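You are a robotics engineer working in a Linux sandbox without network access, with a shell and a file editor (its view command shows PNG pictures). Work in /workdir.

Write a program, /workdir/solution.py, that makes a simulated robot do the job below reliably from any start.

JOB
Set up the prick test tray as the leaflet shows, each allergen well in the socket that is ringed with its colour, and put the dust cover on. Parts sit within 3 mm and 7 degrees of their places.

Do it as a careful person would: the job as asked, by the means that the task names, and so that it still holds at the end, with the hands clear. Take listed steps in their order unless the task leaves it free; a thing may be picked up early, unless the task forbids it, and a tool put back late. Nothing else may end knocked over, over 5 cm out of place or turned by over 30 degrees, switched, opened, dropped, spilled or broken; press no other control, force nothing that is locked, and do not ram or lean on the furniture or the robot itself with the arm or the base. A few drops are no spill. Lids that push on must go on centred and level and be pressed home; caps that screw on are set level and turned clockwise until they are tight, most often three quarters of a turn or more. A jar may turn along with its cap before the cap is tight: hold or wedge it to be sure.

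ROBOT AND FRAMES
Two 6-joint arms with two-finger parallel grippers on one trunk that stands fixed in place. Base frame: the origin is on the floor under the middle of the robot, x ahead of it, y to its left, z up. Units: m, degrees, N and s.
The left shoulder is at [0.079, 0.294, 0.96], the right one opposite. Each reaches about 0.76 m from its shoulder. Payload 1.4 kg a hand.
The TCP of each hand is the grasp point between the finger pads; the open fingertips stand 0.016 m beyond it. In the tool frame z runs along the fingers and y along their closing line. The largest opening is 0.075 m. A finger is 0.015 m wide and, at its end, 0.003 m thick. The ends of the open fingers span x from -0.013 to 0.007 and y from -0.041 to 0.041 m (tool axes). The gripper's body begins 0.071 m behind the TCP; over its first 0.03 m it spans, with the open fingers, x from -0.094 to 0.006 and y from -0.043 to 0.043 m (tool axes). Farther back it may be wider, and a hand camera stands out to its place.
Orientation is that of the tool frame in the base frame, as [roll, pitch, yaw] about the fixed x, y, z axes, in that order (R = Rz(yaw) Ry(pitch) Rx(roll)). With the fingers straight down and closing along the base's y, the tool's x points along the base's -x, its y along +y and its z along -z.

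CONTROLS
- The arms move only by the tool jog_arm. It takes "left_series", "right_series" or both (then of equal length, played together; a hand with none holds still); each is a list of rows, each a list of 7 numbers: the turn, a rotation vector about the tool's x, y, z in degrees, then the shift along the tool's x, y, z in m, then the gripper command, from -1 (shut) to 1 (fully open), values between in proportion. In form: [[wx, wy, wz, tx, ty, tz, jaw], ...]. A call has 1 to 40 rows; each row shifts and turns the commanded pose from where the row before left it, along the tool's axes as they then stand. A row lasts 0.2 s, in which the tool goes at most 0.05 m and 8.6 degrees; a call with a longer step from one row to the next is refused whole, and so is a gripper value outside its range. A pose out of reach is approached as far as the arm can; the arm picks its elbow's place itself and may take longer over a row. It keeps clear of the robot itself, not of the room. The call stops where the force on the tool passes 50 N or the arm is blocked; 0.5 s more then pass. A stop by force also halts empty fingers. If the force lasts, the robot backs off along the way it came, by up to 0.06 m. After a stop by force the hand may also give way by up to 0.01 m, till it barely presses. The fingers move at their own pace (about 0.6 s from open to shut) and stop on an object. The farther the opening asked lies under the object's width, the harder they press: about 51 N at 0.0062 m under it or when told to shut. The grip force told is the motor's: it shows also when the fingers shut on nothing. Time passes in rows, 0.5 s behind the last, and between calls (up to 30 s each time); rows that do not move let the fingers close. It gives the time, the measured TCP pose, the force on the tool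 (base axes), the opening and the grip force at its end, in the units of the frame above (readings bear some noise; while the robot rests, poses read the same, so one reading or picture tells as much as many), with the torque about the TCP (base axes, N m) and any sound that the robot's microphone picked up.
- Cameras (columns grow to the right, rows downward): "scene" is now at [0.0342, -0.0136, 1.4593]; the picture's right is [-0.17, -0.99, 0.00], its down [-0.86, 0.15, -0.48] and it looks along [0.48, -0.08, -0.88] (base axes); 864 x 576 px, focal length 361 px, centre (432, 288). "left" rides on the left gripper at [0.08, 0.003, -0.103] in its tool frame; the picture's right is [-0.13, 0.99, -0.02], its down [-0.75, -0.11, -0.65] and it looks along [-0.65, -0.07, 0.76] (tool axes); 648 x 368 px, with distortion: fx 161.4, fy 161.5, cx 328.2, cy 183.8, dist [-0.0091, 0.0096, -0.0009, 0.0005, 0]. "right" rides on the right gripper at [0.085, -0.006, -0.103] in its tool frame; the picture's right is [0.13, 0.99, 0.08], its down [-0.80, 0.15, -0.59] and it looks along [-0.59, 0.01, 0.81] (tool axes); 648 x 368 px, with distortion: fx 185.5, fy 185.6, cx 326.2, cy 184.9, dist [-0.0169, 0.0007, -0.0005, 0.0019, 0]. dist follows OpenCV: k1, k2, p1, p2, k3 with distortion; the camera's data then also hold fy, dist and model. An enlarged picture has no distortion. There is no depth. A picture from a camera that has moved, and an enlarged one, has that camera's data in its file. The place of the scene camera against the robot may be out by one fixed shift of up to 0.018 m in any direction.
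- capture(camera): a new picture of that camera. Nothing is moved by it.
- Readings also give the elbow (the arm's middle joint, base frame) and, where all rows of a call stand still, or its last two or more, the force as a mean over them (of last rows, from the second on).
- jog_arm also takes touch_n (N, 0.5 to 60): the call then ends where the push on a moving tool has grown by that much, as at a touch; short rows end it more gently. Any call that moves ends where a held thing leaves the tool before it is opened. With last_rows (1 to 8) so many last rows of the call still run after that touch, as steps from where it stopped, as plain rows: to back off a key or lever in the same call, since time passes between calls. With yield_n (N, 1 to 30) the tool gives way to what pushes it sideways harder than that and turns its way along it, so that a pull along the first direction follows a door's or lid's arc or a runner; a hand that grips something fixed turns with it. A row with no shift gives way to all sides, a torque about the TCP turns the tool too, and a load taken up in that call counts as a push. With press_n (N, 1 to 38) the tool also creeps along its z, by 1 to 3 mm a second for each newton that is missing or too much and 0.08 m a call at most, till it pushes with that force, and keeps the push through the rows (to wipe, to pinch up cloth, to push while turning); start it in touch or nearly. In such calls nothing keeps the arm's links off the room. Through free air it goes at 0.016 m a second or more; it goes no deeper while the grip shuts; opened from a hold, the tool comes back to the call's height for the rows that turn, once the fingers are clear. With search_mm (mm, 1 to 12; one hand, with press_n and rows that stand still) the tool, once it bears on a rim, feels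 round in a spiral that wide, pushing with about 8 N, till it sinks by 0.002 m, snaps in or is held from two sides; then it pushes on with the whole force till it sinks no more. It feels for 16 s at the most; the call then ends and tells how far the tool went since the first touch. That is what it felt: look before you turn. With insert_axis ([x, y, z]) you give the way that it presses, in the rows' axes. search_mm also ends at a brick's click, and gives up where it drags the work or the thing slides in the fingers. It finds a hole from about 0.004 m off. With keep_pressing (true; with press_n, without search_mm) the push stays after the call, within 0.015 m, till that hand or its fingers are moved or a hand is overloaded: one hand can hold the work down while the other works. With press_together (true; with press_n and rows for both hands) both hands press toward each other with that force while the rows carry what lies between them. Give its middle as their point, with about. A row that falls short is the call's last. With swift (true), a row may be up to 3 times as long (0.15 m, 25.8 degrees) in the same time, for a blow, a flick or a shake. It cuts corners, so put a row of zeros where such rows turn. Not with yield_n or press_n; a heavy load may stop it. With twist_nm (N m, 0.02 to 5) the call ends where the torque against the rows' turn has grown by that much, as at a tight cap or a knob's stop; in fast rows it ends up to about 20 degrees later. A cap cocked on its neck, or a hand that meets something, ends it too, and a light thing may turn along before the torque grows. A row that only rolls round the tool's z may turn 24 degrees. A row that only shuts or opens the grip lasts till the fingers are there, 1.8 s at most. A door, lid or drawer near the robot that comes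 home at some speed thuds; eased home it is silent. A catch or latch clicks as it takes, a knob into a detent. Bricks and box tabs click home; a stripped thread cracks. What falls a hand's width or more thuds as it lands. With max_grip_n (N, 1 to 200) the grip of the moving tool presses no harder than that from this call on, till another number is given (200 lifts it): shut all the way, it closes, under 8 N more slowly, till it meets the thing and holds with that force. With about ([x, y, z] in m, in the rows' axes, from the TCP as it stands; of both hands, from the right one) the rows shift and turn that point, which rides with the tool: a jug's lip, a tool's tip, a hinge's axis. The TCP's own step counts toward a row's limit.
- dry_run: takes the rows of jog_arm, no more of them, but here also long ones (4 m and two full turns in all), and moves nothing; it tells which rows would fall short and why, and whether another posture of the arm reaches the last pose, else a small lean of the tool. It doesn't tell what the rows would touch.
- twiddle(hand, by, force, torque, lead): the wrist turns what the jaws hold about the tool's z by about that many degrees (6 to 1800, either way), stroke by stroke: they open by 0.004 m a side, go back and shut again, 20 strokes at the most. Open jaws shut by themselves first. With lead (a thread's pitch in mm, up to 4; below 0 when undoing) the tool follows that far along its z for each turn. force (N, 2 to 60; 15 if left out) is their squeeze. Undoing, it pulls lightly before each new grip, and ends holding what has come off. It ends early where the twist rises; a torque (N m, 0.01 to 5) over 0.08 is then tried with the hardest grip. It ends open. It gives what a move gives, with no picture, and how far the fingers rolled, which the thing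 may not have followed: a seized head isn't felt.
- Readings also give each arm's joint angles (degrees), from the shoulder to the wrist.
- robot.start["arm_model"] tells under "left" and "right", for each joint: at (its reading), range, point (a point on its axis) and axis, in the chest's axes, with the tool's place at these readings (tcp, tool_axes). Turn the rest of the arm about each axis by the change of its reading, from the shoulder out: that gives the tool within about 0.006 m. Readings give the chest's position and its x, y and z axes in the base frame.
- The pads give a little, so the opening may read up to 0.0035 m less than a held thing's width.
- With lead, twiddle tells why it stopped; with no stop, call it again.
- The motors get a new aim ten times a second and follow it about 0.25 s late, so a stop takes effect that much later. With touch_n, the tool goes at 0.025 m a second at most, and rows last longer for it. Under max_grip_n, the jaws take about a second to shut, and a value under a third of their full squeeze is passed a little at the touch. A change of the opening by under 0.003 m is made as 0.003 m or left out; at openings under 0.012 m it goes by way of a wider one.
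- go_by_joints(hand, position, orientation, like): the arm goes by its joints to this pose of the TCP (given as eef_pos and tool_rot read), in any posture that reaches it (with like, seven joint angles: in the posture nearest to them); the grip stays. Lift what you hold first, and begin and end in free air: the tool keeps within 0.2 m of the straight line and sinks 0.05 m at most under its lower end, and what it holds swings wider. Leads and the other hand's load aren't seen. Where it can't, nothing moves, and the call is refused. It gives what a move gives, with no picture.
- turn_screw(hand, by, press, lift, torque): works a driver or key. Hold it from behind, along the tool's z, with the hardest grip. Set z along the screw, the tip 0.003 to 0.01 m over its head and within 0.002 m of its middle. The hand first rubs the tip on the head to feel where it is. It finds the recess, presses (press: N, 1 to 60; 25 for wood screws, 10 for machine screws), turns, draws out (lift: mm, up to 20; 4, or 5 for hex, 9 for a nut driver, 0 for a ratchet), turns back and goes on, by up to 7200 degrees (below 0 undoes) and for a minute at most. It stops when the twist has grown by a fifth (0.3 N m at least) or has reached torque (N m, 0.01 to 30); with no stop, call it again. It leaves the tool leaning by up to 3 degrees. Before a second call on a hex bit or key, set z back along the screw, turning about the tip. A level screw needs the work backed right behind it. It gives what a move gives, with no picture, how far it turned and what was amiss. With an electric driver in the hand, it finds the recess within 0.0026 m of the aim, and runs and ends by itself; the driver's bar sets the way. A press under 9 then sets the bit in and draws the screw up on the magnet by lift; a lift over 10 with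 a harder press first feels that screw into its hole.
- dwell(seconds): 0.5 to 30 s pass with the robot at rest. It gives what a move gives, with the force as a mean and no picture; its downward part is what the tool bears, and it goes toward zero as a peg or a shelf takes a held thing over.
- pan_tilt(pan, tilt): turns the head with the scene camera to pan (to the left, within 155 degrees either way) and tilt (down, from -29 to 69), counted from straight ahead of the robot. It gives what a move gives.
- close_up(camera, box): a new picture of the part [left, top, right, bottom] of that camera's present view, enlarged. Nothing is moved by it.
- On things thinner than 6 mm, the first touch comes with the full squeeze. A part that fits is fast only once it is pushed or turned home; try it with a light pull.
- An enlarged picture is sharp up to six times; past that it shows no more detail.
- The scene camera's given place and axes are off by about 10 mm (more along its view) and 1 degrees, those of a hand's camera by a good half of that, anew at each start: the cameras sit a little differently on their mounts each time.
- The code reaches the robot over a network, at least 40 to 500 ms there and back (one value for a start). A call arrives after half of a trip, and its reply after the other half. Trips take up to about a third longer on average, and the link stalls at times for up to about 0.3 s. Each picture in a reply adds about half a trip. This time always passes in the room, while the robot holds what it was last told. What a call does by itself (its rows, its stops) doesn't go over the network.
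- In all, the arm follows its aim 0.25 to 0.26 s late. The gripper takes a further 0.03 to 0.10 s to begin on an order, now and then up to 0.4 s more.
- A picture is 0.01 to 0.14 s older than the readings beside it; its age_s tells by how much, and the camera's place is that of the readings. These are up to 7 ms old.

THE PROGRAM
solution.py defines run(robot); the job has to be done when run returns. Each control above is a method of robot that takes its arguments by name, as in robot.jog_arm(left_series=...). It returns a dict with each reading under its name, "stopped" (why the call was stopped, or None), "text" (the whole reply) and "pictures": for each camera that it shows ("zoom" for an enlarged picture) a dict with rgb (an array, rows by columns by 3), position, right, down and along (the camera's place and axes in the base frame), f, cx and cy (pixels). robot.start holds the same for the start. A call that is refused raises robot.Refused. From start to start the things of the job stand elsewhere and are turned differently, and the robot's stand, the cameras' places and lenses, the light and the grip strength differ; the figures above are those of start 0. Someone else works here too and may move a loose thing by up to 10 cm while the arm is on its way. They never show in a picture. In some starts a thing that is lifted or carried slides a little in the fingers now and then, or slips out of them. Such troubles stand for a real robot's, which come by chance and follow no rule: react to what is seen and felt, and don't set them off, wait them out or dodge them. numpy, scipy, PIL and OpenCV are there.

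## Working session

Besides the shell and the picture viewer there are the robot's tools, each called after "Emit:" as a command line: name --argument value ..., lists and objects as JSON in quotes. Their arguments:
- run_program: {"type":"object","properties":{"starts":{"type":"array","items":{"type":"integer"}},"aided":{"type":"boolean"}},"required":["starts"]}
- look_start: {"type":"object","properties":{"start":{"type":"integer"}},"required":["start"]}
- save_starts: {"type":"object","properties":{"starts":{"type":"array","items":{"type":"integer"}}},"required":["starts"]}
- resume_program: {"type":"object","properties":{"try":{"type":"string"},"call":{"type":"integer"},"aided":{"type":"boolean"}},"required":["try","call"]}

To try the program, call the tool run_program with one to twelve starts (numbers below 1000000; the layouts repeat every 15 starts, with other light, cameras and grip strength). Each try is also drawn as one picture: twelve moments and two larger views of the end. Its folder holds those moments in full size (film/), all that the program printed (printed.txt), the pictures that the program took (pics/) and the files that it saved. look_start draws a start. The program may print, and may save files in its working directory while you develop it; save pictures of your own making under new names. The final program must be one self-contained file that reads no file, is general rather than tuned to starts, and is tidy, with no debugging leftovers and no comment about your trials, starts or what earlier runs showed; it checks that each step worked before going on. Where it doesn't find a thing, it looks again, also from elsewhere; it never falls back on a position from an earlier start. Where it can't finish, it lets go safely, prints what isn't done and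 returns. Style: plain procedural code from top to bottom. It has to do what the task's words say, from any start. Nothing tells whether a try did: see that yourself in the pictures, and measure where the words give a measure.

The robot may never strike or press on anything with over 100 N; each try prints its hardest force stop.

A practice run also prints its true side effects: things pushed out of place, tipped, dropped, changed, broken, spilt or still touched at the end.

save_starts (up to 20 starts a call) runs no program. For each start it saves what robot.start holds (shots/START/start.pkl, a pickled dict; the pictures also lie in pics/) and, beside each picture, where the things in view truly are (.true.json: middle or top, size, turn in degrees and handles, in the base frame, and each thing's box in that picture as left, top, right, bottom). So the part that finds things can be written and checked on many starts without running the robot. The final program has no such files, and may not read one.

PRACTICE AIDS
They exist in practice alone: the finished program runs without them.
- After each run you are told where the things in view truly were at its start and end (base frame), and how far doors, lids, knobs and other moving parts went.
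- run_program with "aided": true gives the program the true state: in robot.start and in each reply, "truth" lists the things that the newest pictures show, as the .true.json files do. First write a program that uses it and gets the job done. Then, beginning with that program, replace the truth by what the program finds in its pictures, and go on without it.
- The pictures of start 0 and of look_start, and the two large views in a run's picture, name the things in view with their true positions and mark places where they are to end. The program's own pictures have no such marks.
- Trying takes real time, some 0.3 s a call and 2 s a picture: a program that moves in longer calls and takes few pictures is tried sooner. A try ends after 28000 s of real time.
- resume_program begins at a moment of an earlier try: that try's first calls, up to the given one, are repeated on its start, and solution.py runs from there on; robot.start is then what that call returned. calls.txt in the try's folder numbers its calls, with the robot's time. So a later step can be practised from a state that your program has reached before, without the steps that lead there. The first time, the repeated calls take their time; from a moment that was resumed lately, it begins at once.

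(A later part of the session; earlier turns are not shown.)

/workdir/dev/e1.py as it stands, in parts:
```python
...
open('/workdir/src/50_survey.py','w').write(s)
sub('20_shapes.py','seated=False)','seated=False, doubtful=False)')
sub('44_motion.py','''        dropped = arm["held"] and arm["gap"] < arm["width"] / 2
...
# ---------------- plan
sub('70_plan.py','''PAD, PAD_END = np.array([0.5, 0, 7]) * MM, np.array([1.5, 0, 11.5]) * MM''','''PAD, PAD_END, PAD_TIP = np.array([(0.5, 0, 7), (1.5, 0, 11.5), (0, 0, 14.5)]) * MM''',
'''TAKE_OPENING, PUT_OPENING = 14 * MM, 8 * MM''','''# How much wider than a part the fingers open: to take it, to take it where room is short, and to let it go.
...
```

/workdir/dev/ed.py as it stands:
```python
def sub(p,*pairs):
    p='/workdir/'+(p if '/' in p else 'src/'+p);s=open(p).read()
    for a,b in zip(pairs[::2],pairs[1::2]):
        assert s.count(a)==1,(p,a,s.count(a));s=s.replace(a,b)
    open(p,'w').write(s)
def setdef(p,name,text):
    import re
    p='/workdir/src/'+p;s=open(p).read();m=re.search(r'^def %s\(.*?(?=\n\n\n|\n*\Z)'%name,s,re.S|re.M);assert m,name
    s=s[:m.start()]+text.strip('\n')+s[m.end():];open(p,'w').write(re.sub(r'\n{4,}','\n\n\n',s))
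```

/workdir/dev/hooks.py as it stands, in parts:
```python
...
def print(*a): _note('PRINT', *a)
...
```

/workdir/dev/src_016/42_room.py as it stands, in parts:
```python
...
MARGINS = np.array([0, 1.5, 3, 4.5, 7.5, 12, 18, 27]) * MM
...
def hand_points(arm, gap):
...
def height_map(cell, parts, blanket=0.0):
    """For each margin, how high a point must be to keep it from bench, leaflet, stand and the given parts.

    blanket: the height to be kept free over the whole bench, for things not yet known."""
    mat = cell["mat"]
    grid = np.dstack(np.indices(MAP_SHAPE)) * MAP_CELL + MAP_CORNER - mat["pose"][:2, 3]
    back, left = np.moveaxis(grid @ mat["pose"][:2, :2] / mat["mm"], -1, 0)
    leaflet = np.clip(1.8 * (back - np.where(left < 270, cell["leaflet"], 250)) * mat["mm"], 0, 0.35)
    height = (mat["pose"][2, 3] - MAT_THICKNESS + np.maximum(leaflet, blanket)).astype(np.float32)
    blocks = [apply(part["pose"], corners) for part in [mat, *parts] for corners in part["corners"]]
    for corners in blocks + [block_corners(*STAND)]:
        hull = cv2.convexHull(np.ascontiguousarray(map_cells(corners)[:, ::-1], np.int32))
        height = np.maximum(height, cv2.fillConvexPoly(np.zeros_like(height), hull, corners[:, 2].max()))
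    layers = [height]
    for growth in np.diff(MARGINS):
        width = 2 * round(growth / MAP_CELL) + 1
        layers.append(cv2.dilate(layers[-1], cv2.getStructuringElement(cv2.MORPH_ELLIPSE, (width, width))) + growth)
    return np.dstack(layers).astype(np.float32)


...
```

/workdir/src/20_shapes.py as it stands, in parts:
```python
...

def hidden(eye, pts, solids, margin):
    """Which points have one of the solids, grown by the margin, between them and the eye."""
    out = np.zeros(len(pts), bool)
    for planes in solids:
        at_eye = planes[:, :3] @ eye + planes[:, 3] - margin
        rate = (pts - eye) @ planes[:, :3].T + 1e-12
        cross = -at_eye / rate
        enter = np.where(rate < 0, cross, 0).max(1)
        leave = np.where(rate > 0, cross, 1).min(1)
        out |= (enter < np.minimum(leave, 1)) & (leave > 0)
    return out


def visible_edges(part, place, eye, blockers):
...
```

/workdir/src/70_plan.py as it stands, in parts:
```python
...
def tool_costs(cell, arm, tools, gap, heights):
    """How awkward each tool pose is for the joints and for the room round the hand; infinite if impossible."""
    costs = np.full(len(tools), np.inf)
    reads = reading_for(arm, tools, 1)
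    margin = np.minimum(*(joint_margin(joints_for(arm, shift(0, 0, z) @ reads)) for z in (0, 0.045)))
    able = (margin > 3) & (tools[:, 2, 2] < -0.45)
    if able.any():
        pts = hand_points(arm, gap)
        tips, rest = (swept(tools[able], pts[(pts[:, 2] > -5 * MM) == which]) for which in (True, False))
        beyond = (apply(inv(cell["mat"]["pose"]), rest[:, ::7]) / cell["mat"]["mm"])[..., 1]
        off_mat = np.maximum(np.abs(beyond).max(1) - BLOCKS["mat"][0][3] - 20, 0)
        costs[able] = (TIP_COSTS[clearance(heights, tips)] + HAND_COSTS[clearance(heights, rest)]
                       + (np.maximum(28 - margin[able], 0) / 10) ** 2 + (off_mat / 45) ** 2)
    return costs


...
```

View /workdir/runs/017_start0/film.png

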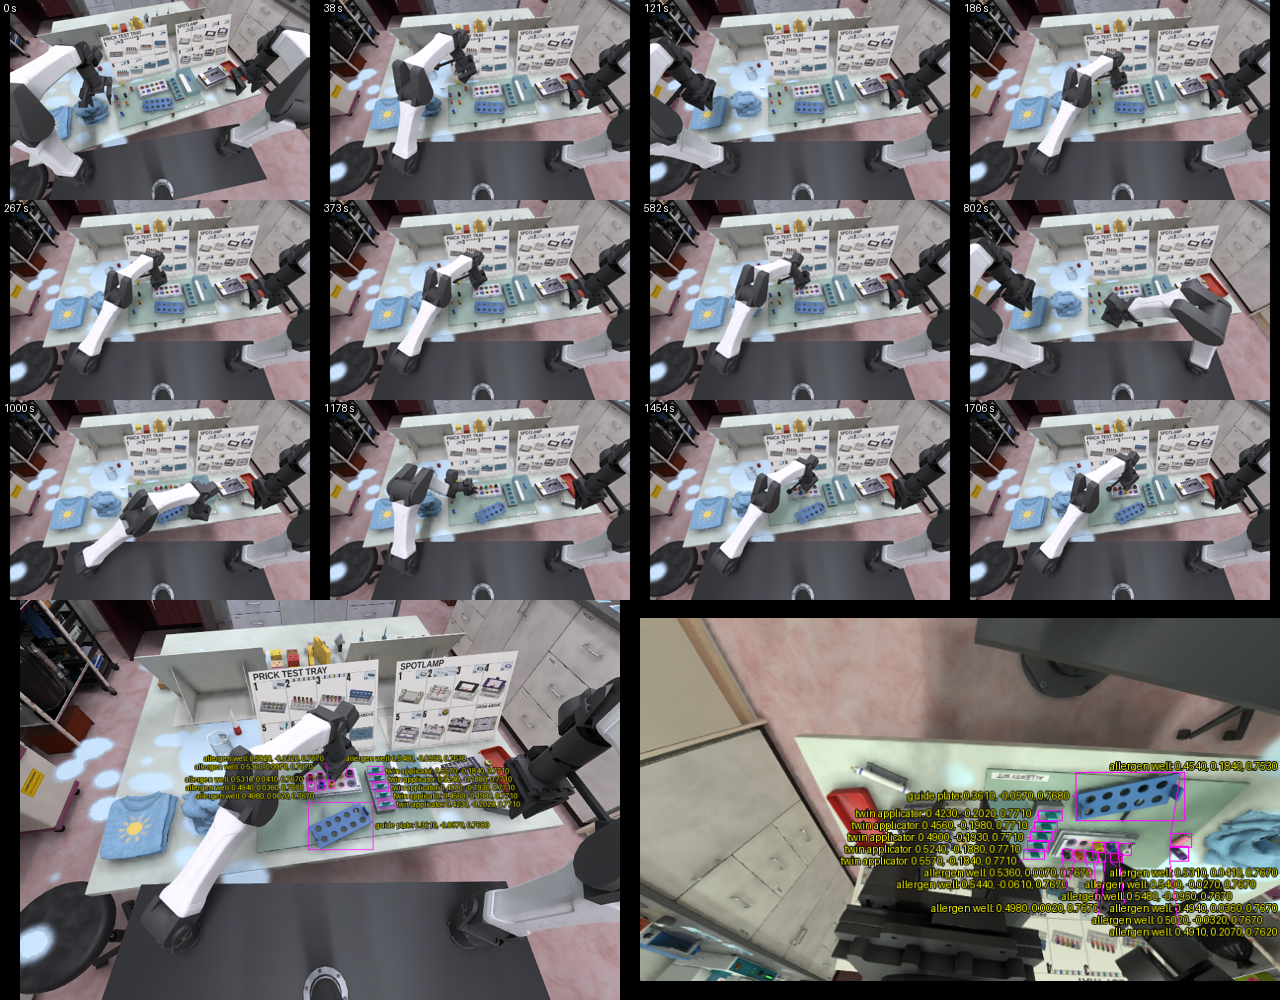

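```bash
cd /workdir/dev; cat > e4.py <<'EOF'
from ed import *
setdef('20_shapes.py','hidden','''
def hidden(eye, pts, solids, margin):
    """Which points have one of the solids, grown by the margin, between them and the eye."""
    out, ways = np.zeros(len(pts), bool), (pts - eye).T
    for planes in solids:
        at_eye = planes[:, :3] @ eye + planes[:, 3] - margin
        rate = planes[:, :3] @ ways + 1e-12
        cross = -at_eye[:, None] / rate
        enter = np.where(rate < 0, cross, 0).max(0)
        leave = np.where(rate > 0, cross, 1).min(0)
        out |= (enter < np.minimum(leave, 1)) & (leave > 0)
    return out
''')
sub('42_room.py','for growth in np.diff(MARGINS):','for growth in np.diff(MARGINS).tolist():','np.dstack(layers).astype(np.float32)','np.dstack(layers)')
sub('70_plan.py','''    able = (margin > 3) & (tools[:, 2, 2] < -0.45)
    if able.any():
        pts = hand_points(arm, gap)
''','''    reachable, pts = np.flatnonzero((margin > 3) & (tools[:, 2, 2] < -0.45)), hand_points(arm, gap)
    for first in range(0, len(reachable), 100):
        able = reachable[first:first + 100]
''')
EOF
python3 e4.py; sh build.sh; python3 mock.py 016_start1 | cut -c1-100;  python3 -c "
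import cv2,scipy.optimize,scipy.spatial,resource;print(resource.getrusage(0).ru_maxrss>>10)"
```

```text
1753 solution.py
['The tray is set up and covered.'] calls 434 real 60 cpu 62 MB 271
 57 == red left -83/30>-84/30 w19 c0.3 0.10 t=89 | 76 == brown left 84/10>45/24 w19 c2.3 stopover t7
89
```

Emit:
run_program --starts '[0,3,5,7,11,13,14,4]' --aided true

```text
start 0: the program ran to its end; ended at 2486 s after 850 calls; force stops 1, the hardest at 50 N; side effects: pt green is still touched; picture: runs/018_start0/film.png
truly, at the start (base frame, m): allergen well middle [0.539, 0.105, 0.762], turned -69.0 degrees; allergen well middle [0.306, -0.134, 0.754], turned -170.0 degrees; allergen well middle [0.282, 0.036, 0.754], turned -37.0 degrees; allergen well middle [0.432, 0.141, 0.762], turned -104.0 degrees; allergen well middle [0.495, 0.148, 0.762], turned 77.0 degrees; allergen well middle [0.561, 0.271, 0.745], turned -172.0 degrees; allergen well middle [0.364, 0.172, 0.762], turned -63.0 degrees; allergen well middle [0.594, 0.163, 0.762], turned -143.0 degrees; allergen well middle [0.439, 0.195, 0.762], turned 36.0 degrees; allergen well middle [0.491, 0.208, 0.762], turned -84.0 degrees; guide plate middle [0.395, -0.052, 0.768], turned -93.0 degrees; twin applicator middle [0.422, -0.202, 0.771], turned -172.0 degrees; twin applicator middle [0.456, -0.197, 0.771], turned -172.0 degrees; twin applicator middle [0.489, -0.192, 0.771], turned -172.0 degrees; twin applicator middle [0.523, -0.188, 0.771], turned -172.0 degrees; twin applicator middle [0.557, -0.183, 0.771], turned -172.0 degrees
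truly, at the end (base frame, m): allergen well middle [0.507, 0.019, 0.767], turned 117.0 degrees; allergen well middle [0.568, 0.029, 0.753], turned 113.0 degrees; allergen well middle [0.537, -0.036, 0.82], turned 94.0 degrees; allergen well middle [0.435, 0.141, 0.762], turned -104.0 degrees; allergen well middle [0.498, 0.147, 0.762], turned 76.0 degrees; allergen well middle [0.561, 0.271, 0.745], turned -172.0 degrees; allergen well middle [0.367, 0.171, 0.762], turned -64.0 degrees; allergen well middle [0.597, 0.163, 0.762], turned -143.0 degrees; allergen well middle [0.442, 0.195, 0.762], turned 36.0 degrees; allergen well middle [0.494, 0.207, 0.762], turned -84.0 degrees; guide plate middle [0.389, -0.052, 0.768], turned -89.0 degrees; twin applicator middle [0.425, -0.202, 0.771], turned -172.0 degrees; twin applicator middle [0.458, -0.197, 0.771], turned -172.0 degrees; twin applicator middle [0.492, -0.193, 0.771], turned -172.0 degrees; twin applicator middle [0.526, -0.188, 0.771], turned -172.0 degrees; twin applicator middle [0.56, -0.183, 0.771], turned -172.0 degrees
le "solution.py", line 1680, in f
    if _L['n'] > _L.get('limit', 850): raise SystemError('call limit')
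                                       ^^^^^^^^^^^^^^^^^^^^^^^^^^^^^^^
SystemError: call limit

['red well: it does not lie as it was seen', 'brown well: it slid in the fingers', 'brown well: it slipped out of the fingers', 'brown well: it slid in the fingers', 'brown well: it slid in the fingers', 'brown well: it could not be lined up with its sea', 'brown well: it could not be lined up with its sea', 'brown well: it does not lie as it was seen'] calls 851 real 4119 cpu 113 MB 268

start 3: the program ran to its end; ended at 1025 s after 448 calls; force stops 0; side effects: none; picture: runs/018_start3/film.png
truly, at the start (base frame, m): allergen well middle [0.312, 0.325, 0.748], turned -96.0 degrees; allergen well middle [0.579, 0.049, 0.756], turned -89.0 degrees; allergen well middle [0.281, 0.185, 0.748], turned -68.0 degrees; allergen well middle [0.55, 0.206, 0.756], turned 2.0 degrees; allergen well middle [0.265, -0.08, 0.748], turned -37.0 degrees; allergen well middle [0.289, 0.282, 0.748], turned 68.0 degrees; allergen well middle [0.281, 0.121, 0.748], turned -118.0 degrees; allergen well middle [0.304, 0.097, 0.756], turned 153.0 degrees; allergen well middle [0.331, 0.186, 0.756], turned 43.0 degrees; allergen well middle [0.369, 0.208, 0.756], turned 115.0 degrees; guide plate middle [0.366, 0.039, 0.762], turned 70.0 degrees; twin applicator middle [0.364, -0.115, 0.765], turned 175.0 degrees; twin applicator middle [0.397, -0.119, 0.765], turned 175.0 degrees; twin applicator middle [0.431, -0.122, 0.765], turned 175.0 degrees; twin applicator middle [0.464, -0.125, 0.765], turned 175.0 degrees; twin applicator middle [0.498, -0.128, 0.765], turned 173.0 degrees
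truly, at the end (base frame, m): allergen well middle [0.525, 0.083, 0.761], turned -23.0 degrees; allergen well middle [0.519, 0.016, 0.761], turned -41.0 degrees; allergen well middle [0.516, -0.018, 0.761], turned -81.0 degrees; allergen well middle [0.513, -0.051, 0.761], turned -97.0 degrees; allergen well middle [0.488, 0.086, 0.761], turned -99.0 degrees; allergen well middle [0.485, 0.053, 0.761], turned 152.0 degrees; allergen well middle [0.482, 0.02, 0.761], turned -111.0 degrees; allergen well middle [0.479, -0.014, 0.761], turned 55.0 degrees; allergen well middle [0.476, -0.048, 0.761], turned 116.0 degrees; guide plate middle [0.5, 0.018, 0.779], turned 85.0 degrees; twin applicator middle [0.497, -0.016, 0.781], turned -95.0 degrees; twin applicator middle [0.5, 0.018, 0.781], turned -94.0 degrees; twin applicator middle [0.506, 0.085, 0.781], turned 85.0 degrees; twin applicator middle [0.493, -0.051, 0.781], turned -97.0 degrees; twin applicator middle [0.504, 0.051, 0.781], turned -94.0 degrees; dust cover middle [0.501, 0.018, 0.791], turned -95.0 degrees
['The tray is set up and covered.'] calls 448 real 1005 cpu 50 MB 253

start 5: the program ran to its end; ended at 1134 s after 551 calls; force stops 0; side effects: none; picture: runs/018_start5/film.png
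truly, at the start (base frame, m): allergen well middle [0.239, 0.11, 0.774], turned -67.0 degrees; allergen well middle [0.41, 0.119, 0.774], turned -9.0 degrees; allergen well middle [0.576, -0.02, 0.758], turned 97.0 degrees; allergen well middle [0.561, 0.221, 0.758], turned -90.0 degrees; allergen well middle [0.543, -0.094, 0.774], turned 36.0 degrees; allergen well middle [0.253, 0.251, 0.766], turned -126.0 degrees; allergen well middle [0.232, -0.034, 0.766], turned -95.0 degrees; allergen well middle [0.217, 0.052, 0.766], turned -76.0 degrees; allergen well middle [0.316, 0.08, 0.774], turned -136.0 degrees; allergen well middle [0.468, 0.27, 0.766], turned 83.0 degrees; guide plate middle [0.337, -0.051, 0.78], turned 96.0 degrees; twin applicator middle [0.35, -0.186, 0.782], turned -175.0 degrees; twin applicator middle [0.383, -0.183, 0.782], turned -175.0 degrees; twin applicator middle [0.416, -0.18, 0.782], turned -175.0 degrees; twin applicator middle [0.449, -0.177, 0.782], turned 2.0 degrees; twin applicator middle [0.482, -0.174, 0.782], turned -175.0 degrees
truly, at the end (base frame, m): allergen well middle [0.471, 0.036, 0.779], turned -64.0 degrees; allergen well middle [0.474, 0.003, 0.779], turned 86.0 degrees; allergen well middle [0.48, -0.064, 0.779], turned 52.0 degrees; allergen well middle [0.483, -0.097, 0.779], turned 121.0 degrees; allergen well middle [0.434, 0.033, 0.779], turned -143.0 degrees; allergen well middle [0.437, 0.0, 0.779], turned -139.0 degrees; allergen well middle [0.44, -0.034, 0.779], turned -89.0 degrees; allergen well middle [0.443, -0.067, 0.779], turned -158.0 degrees; guide plate middle [0.459, -0.032, 0.797], turned 96.0 degrees; twin applicator middle [0.461, -0.065, 0.799], turned -85.0 degrees; twin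 applicator middle [0.464, -0.098, 0.799], turned -85.0 degrees; twin applicator middle [0.451, 0.034, 0.799], turned -85.0 degrees; twin applicator middle [0.454, 0.002, 0.799], turned 96.0 degrees; twin applicator middle [0.458, -0.031, 0.799], turned -84.0 degrees; dust cover middle [0.458, -0.031, 0.809], turned -85.0 degrees; brass thumb nut middle [0.446, -0.375, 0.829], turned -77.0 degrees
['green well: it does not lie as it was seen', 'yellow well: the fingers did not close on it', 'The tray is set up and covered.'] calls 551 real 1259 cpu 113 MB 260

start 7: the program ran to its end; ended at 885 s after 458 calls; force stops 0; side effects: none; picture: runs/018_start7/film.png
truly, at the start (base frame, m): allergen well middle [0.221, 0.031, 0.773], turned -24.0 degrees; allergen well middle [0.312, 0.105, 0.773], turned 58.0 degrees; allergen well middle [0.506, 0.116, 0.773], turned -90.0 degrees; allergen well middle [0.305, 0.256, 0.766], turned -101.0 degrees; allergen well middle [0.426, 0.06, 0.773], turned 51.0 degrees; allergen well middle [0.28, 0.22, 0.773], turned 147.0 degrees; allergen well middle [0.476, 0.13, 0.773], turned -29.0 degrees; allergen well middle [0.428, 0.109, 0.773], turned 63.0 degrees; allergen well middle [0.549, 0.208, 0.766], turned 156.0 degrees; allergen well middle [0.316, 0.167, 0.773], turned 151.0 degrees; guide plate middle [0.277, -0.042, 0.78], turned 81.0 degrees; twin applicator middle [0.266, -0.188, 0.782], turned 171.0 degrees; twin applicator middle [0.299, -0.193, 0.782], turned 171.0 degrees; twin applicator middle [0.332, -0.199, 0.782], turned 171.0 degrees; twin applicator middle [0.366, -0.204, 0.782], turned 171.0 degrees; twin applicator middle [0.399, -0.209, 0.782], turned 171.0 degrees
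truly, at the end (base frame, m): allergen well middle [0.441, 0.0, 0.779], turned 107.0 degrees; allergen well middle [0.435, -0.034, 0.779], turned 26.0 degrees; allergen well middle [0.429, -0.067, 0.779], turned -139.0 degrees; allergen well middle [0.424, -0.1, 0.779], turned -69.0 degrees; allergen well middle [0.419, -0.133, 0.779], turned 27.0 degrees; allergen well middle [0.403, 0.006, 0.779], turned 63.0 degrees; allergen well middle [0.398, -0.027, 0.779], turned -13.0 degrees; allergen well middle [0.393, -0.061, 0.779], turned 93.0 degrees; allergen well middle [0.387, -0.094, 0.779], turned -170.0 degrees; allergen well middle [0.382, -0.127, 0.779], turned 161.0 degrees; guide plate middle [0.411, -0.064, 0.797], turned 81.0 degrees; twin applicator middle [0.423, 0.003, 0.799], turned -99.0 degrees; twin applicator middle [0.405, -0.097, 0.799], turned -99.0 degrees; twin applicator middle [0.411, -0.064, 0.799], turned -100.0 degrees; twin applicator middle [0.416, -0.031, 0.799], turned -100.0 degrees; twin applicator middle [0.4, -0.132, 0.799], turned -100.0 degrees
['orange well: it does not lie as it was seen', 'The tray is set up and covered.'] calls 458 real 856 cpu 54 MB 262

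start 11: the program ran to its end; ended at 1285 s after 551 calls; force stops 0; side effects: none; picture: runs/018_start11/film.png
truly, at the start (base frame, m): allergen well middle [0.59, 0.077, 0.771], turned -84.0 degrees; allergen well middle [0.283, -0.17, 0.763], turned -155.0 degrees; allergen well middle [0.658, -0.012, 0.771], turned -14.0 degrees; allergen well middle [0.446, 0.227, 0.763], turned 101.0 degrees; allergen well middle [0.446, 0.1, 0.771], turned -120.0 degrees; allergen well middle [0.611, 0.039, 0.771], turned 171.0 degrees; allergen well middle [0.397, 0.242, 0.763], turned -12.0 degrees; allergen well middle [0.493, 0.219, 0.763], turned -124.0 degrees; allergen well middle [0.604, 0.149, 0.771], turned -48.0 degrees; allergen well middle [0.301, -0.044, 0.754], turned -102.0 degrees; guide plate middle [0.417, -0.063, 0.778], turned -108.0 degrees; twin applicator middle [0.378, -0.216, 0.78], turned 166.0 degrees; twin applicator middle [0.412, -0.225, 0.78], turned 166.0 degrees; twin applicator middle [0.447, -0.234, 0.78], turned 166.0 degrees; twin applicator middle [0.481, -0.242, 0.78], turned 166.0 degrees; twin applicator middle [0.515, -0.251, 0.78], turned 166.0 degrees
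truly, at the end (base frame, m): allergen well middle [0.578, -0.038, 0.777], turned -109.0 degrees; allergen well middle [0.569, -0.071, 0.777], turned -48.0 degrees; allergen well middle [0.551, -0.14, 0.777], turned 136.0 degrees; allergen well middle [0.543, -0.174, 0.777], turned -57.0 degrees; allergen well middle [0.54, -0.028, 0.777], turned 133.0 degrees; allergen well middle [0.531, -0.062, 0.777], turned -78.0 degrees; allergen well middle [0.522, -0.096, 0.777], turned 153.0 degrees; allergen well middle [0.514, -0.13, 0.777], turned -49.0 degrees; allergen well middle [0.505, -0.164, 0.777], turned 172.0 degrees; guide plate middle [0.54, -0.102, 0.796], turned -104.0 degrees; twin applicator middle [0.541, -0.101, 0.798], turned -106.0 degrees; twin applicator middle [0.559, -0.032, 0.798], turned -105.0 degrees; twin applicator middle [0.523, -0.17, 0.798], turned -106.0 degrees; twin applicator middle [0.548, -0.067, 0.798], turned -107.0 degrees; twin applicator middle [0.531, -0.135, 0.798], turned -105.0 degrees; dust cover middle [0.542, -0.101, 0.808], turned -104.0 degrees
['blue well: it does not lie as it was seen', 'The tray is set up and covered.'] calls 551 real 1375 cpu 114 MB 340

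start 13: the program ran to its end; ended at 1013 s after 494 calls; force stops 0; side effects: none; picture: runs/018_start13/film.png
truly, at the start (base frame, m): allergen well middle [0.382, 0.147, 0.76], turned 19.0 degrees; allergen well middle [0.265, -0.222, 0.76], turned 80.0 degrees; allergen well middle [0.335, 0.088, 0.76], turned -130.0 degrees; allergen well middle [0.218, -0.076, 0.76], turned -179.0 degrees; allergen well middle [0.301, 0.169, 0.76], turned 103.0 degrees; allergen well middle [0.425, 0.212, 0.753], turned -132.0 degrees; allergen well middle [0.415, 0.12, 0.76], turned 108.0 degrees; allergen well middle [0.417, 0.07, 0.76], turned 117.0 degrees; allergen well middle [0.467, -0.231, 0.76], turned -6.0 degrees; allergen well middle [0.514, 0.078, 0.76], turned 45.0 degrees; guide plate middle [0.301, -0.076, 0.767], turned 80.0 degrees; twin applicator middle [0.302, -0.239, 0.77], turned -179.0 degrees; twin applicator middle [0.337, -0.238, 0.77], turned -179.0 degrees; twin applicator middle [0.371, -0.237, 0.77], turned -179.0 degrees; twin applicator middle [0.406, -0.236, 0.77], turned -179.0 degrees; twin applicator middle [0.44, -0.236, 0.77], turned -179.0 degrees
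truly, at the end (base frame, m): allergen well middle [0.443, -0.018, 0.766], turned -68.0 degrees; allergen well middle [0.444, -0.053, 0.766], turned 46.0 degrees; allergen well middle [0.444, -0.087, 0.766], turned 21.0 degrees; allergen well middle [0.445, -0.121, 0.766], turned 59.0 degrees; allergen well middle [0.446, -0.156, 0.766], turned 90.0 degrees; allergen well middle [0.404, -0.019, 0.766], turned 108.0 degrees; allergen well middle [0.405, -0.053, 0.766], turned -175.0 degrees; allergen well middle [0.406, -0.088, 0.766], turned 176.0 degrees; allergen well middle [0.407, -0.122, 0.766], turned -7.0 degrees; allergen well middle [0.408, -0.157, 0.766], turned 81.0 degrees; guide plate middle [0.426, -0.088, 0.784], turned 92.0 degrees; twin applicator middle [0.424, -0.054, 0.787], turned -88.0 degrees; twin applicator middle [0.428, -0.158, 0.787], turned -89.0 degrees; twin applicator middle [0.424, -0.088, 0.787], turned -88.0 degrees; twin applicator middle [0.423, -0.021, 0.787], turned -88.0 degrees; twin applicator middle [0.426, -0.122, 0.787], turned -87.0 degrees
['green well: it slipped out of the fingers', 'blue well: it does not lie as it was seen', 'blue well: it does not lie as it was seen', 'The tray is set up and covered.'] calls 494 real 1014 cpu 97 MB 259

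start 14: the program ran to its end; ended at 980 s after 476 calls; force stops 0; side effects: none; picture: runs/018_start14/film.png
truly, at the start (base frame, m): allergen well middle [0.547, 0.131, 0.774], turned -11.0 degrees; allergen well middle [0.397, 0.29, 0.774], turned -179.0 degrees; allergen well middle [0.416, 0.233, 0.774], turned 168.0 degrees; allergen well middle [0.291, -0.107, 0.774], turned 20.0 degrees; allergen well middle [0.315, 0.261, 0.774], turned 129.0 degrees; allergen well middle [0.475, 0.192, 0.774], turned 71.0 degrees; allergen well middle [0.239, 0.172, 0.774], turned -81.0 degrees; allergen well middle [0.258, 0.25, 0.774], turned 10.0 degrees; allergen well middle [0.495, 0.259, 0.774], turned 69.0 degrees; allergen well middle [0.438, 0.264, 0.774], turned -19.0 degrees; guide plate middle [0.351, 0.024, 0.781], turned 96.0 degrees; twin applicator middle [0.383, -0.14, 0.783], turned -169.0 degrees; twin applicator middle [0.418, -0.133, 0.783], turned -169.0 degrees; twin applicator middle [0.453, -0.126, 0.783], turned -169.0 degrees; twin applicator middle [0.489, -0.119, 0.783], turned -169.0 degrees; twin applicator middle [0.524, -0.112, 0.783], turned -169.0 degrees
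truly, at the end (base frame, m): allergen well middle [0.489, 0.111, 0.78], turned -114.0 degrees; allergen well middle [0.495, 0.077, 0.78], turned 98.0 degrees; allergen well middle [0.503, 0.041, 0.78], turned 50.0 degrees; allergen well middle [0.509, 0.006, 0.78], turned 81.0 degrees; allergen well middle [0.516, -0.03, 0.78], turned -171.0 degrees; allergen well middle [0.449, 0.103, 0.78], turned -116.0 degrees; allergen well middle [0.456, 0.068, 0.78], turned -84.0 degrees; allergen well middle [0.464, 0.034, 0.78], turned -36.0 degrees; allergen well middle [0.47, -0.002, 0.78], turned 71.0 degrees; allergen well middle [0.477, -0.037, 0.78], turned -113.0 degrees; guide plate middle [0.483, 0.037, 0.799], turned 101.0 degrees; twin applicator middle [0.498, -0.032, 0.801], turned -79.0 degrees; twin applicator middle [0.474, 0.072, 0.801], turned 100.0 degrees; twin applicator middle [0.49, 0.002, 0.801], turned -79.0 degrees; twin applicator middle [0.469, 0.107, 0.801], turned -82.0 degrees; twin applicator middle [0.484, 0.037, 0.801], turned -79.0 degrees
['The tray is set up and covered.'] calls 476 real 1088 cpu 101 MB 287

start 4: the program ran to its end; ended at 1225 s after 523 calls; force stops 0; side effects: none; picture: runs/018_start4/film.png
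truly, at the start (base frame, m): allergen well middle [0.491, 0.201, 0.769], turned 140.0 degrees; allergen well middle [0.328, 0.184, 0.769], turned 102.0 degrees; allergen well middle [0.307, 0.216, 0.769], turned -96.0 degrees; allergen well middle [0.306, 0.159, 0.769], turned -2.0 degrees; allergen well middle [0.561, 0.08, 0.769], turned -12.0 degrees; allergen well middle [0.219, 0.201, 0.753], turned 99.0 degrees; allergen well middle [0.535, 0.207, 0.769], turned 111.0 degrees; allergen well middle [0.24, 0.256, 0.761], turned 116.0 degrees; allergen well middle [0.443, 0.248, 0.769], turned 16.0 degrees; allergen well middle [0.538, 0.279, 0.769], turned -32.0 degrees; guide plate middle [0.372, -0.019, 0.775], turned 87.0 degrees; twin applicator middle [0.394, -0.154, 0.777], turned -171.0 degrees; twin applicator middle [0.427, -0.149, 0.777], turned -171.0 degrees; twin applicator middle [0.459, -0.144, 0.777], turned 9.0 degrees; twin applicator middle [0.492, -0.139, 0.777], turned -171.0 degrees; twin applicator middle [0.525, -0.134, 0.777], turned -171.0 degrees
truly, at the end (base frame, m): allergen well middle [0.502, 0.074, 0.774], turned 66.0 degrees; allergen well middle [0.507, 0.041, 0.774], turned -29.0 degrees; allergen well middle [0.511, 0.008, 0.774], turned -83.0 degrees; allergen well middle [0.516, -0.025, 0.774], turned 21.0 degrees; allergen well middle [0.522, -0.058, 0.774], turned -114.0 degrees; allergen well middle [0.465, 0.069, 0.774], turned -114.0 degrees; allergen well middle [0.47, 0.036, 0.774], turned 116.0 degrees; allergen well middle [0.475, 0.002, 0.774], turned 80.0 degrees; allergen well middle [0.48, -0.03, 0.774], turned -69.0 degrees; allergen well middle [0.485, -0.063, 0.774], turned -117.0 degrees; guide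 plate middle [0.493, 0.006, 0.792], turned 99.0 degrees; twin applicator middle [0.493, 0.006, 0.794], turned -81.0 degrees; twin applicator middle [0.505, -0.06, 0.794], turned -81.0 degrees; twin applicator middle [0.487, 0.04, 0.794], turned 99.0 degrees; twin applicator middle [0.497, -0.028, 0.794], turned -84.0 degrees; twin applicator middle [0.485, 0.072, 0.794], turned -81.0 degrees
['purple well: it does not lie as it was seen', 'The tray is set up and covered.'] calls 523 real 1362 cpu 85 MB 269
```

```bash
cd /workdir; wc -l src/*.py; ls runs | tail -12; wc runs/018_start0/log.txt
```

```text
   78 src/10_base.py
  143 src/20_shapes.py
  162 src/30_vision.py
   51 src/40_kinematics.py
   80 src/42_room.py
  124 src/44_motion.py
  254 src/50_survey.py
  171 src/60_calibrate.py
  168 src/70_plan.py
  105 src/75_sight.py
  146 src/80_handle.py
   75 src/85_find.py
  104 src/90_run.py
 1661 total
017_start3
017_start5
017_start6
017_start7
018_start0
018_start11
018_start13
018_start14
018_start3
018_start4
018_start5
018_start7
  574  9315 48687 runs/018_start0/log.txt
```

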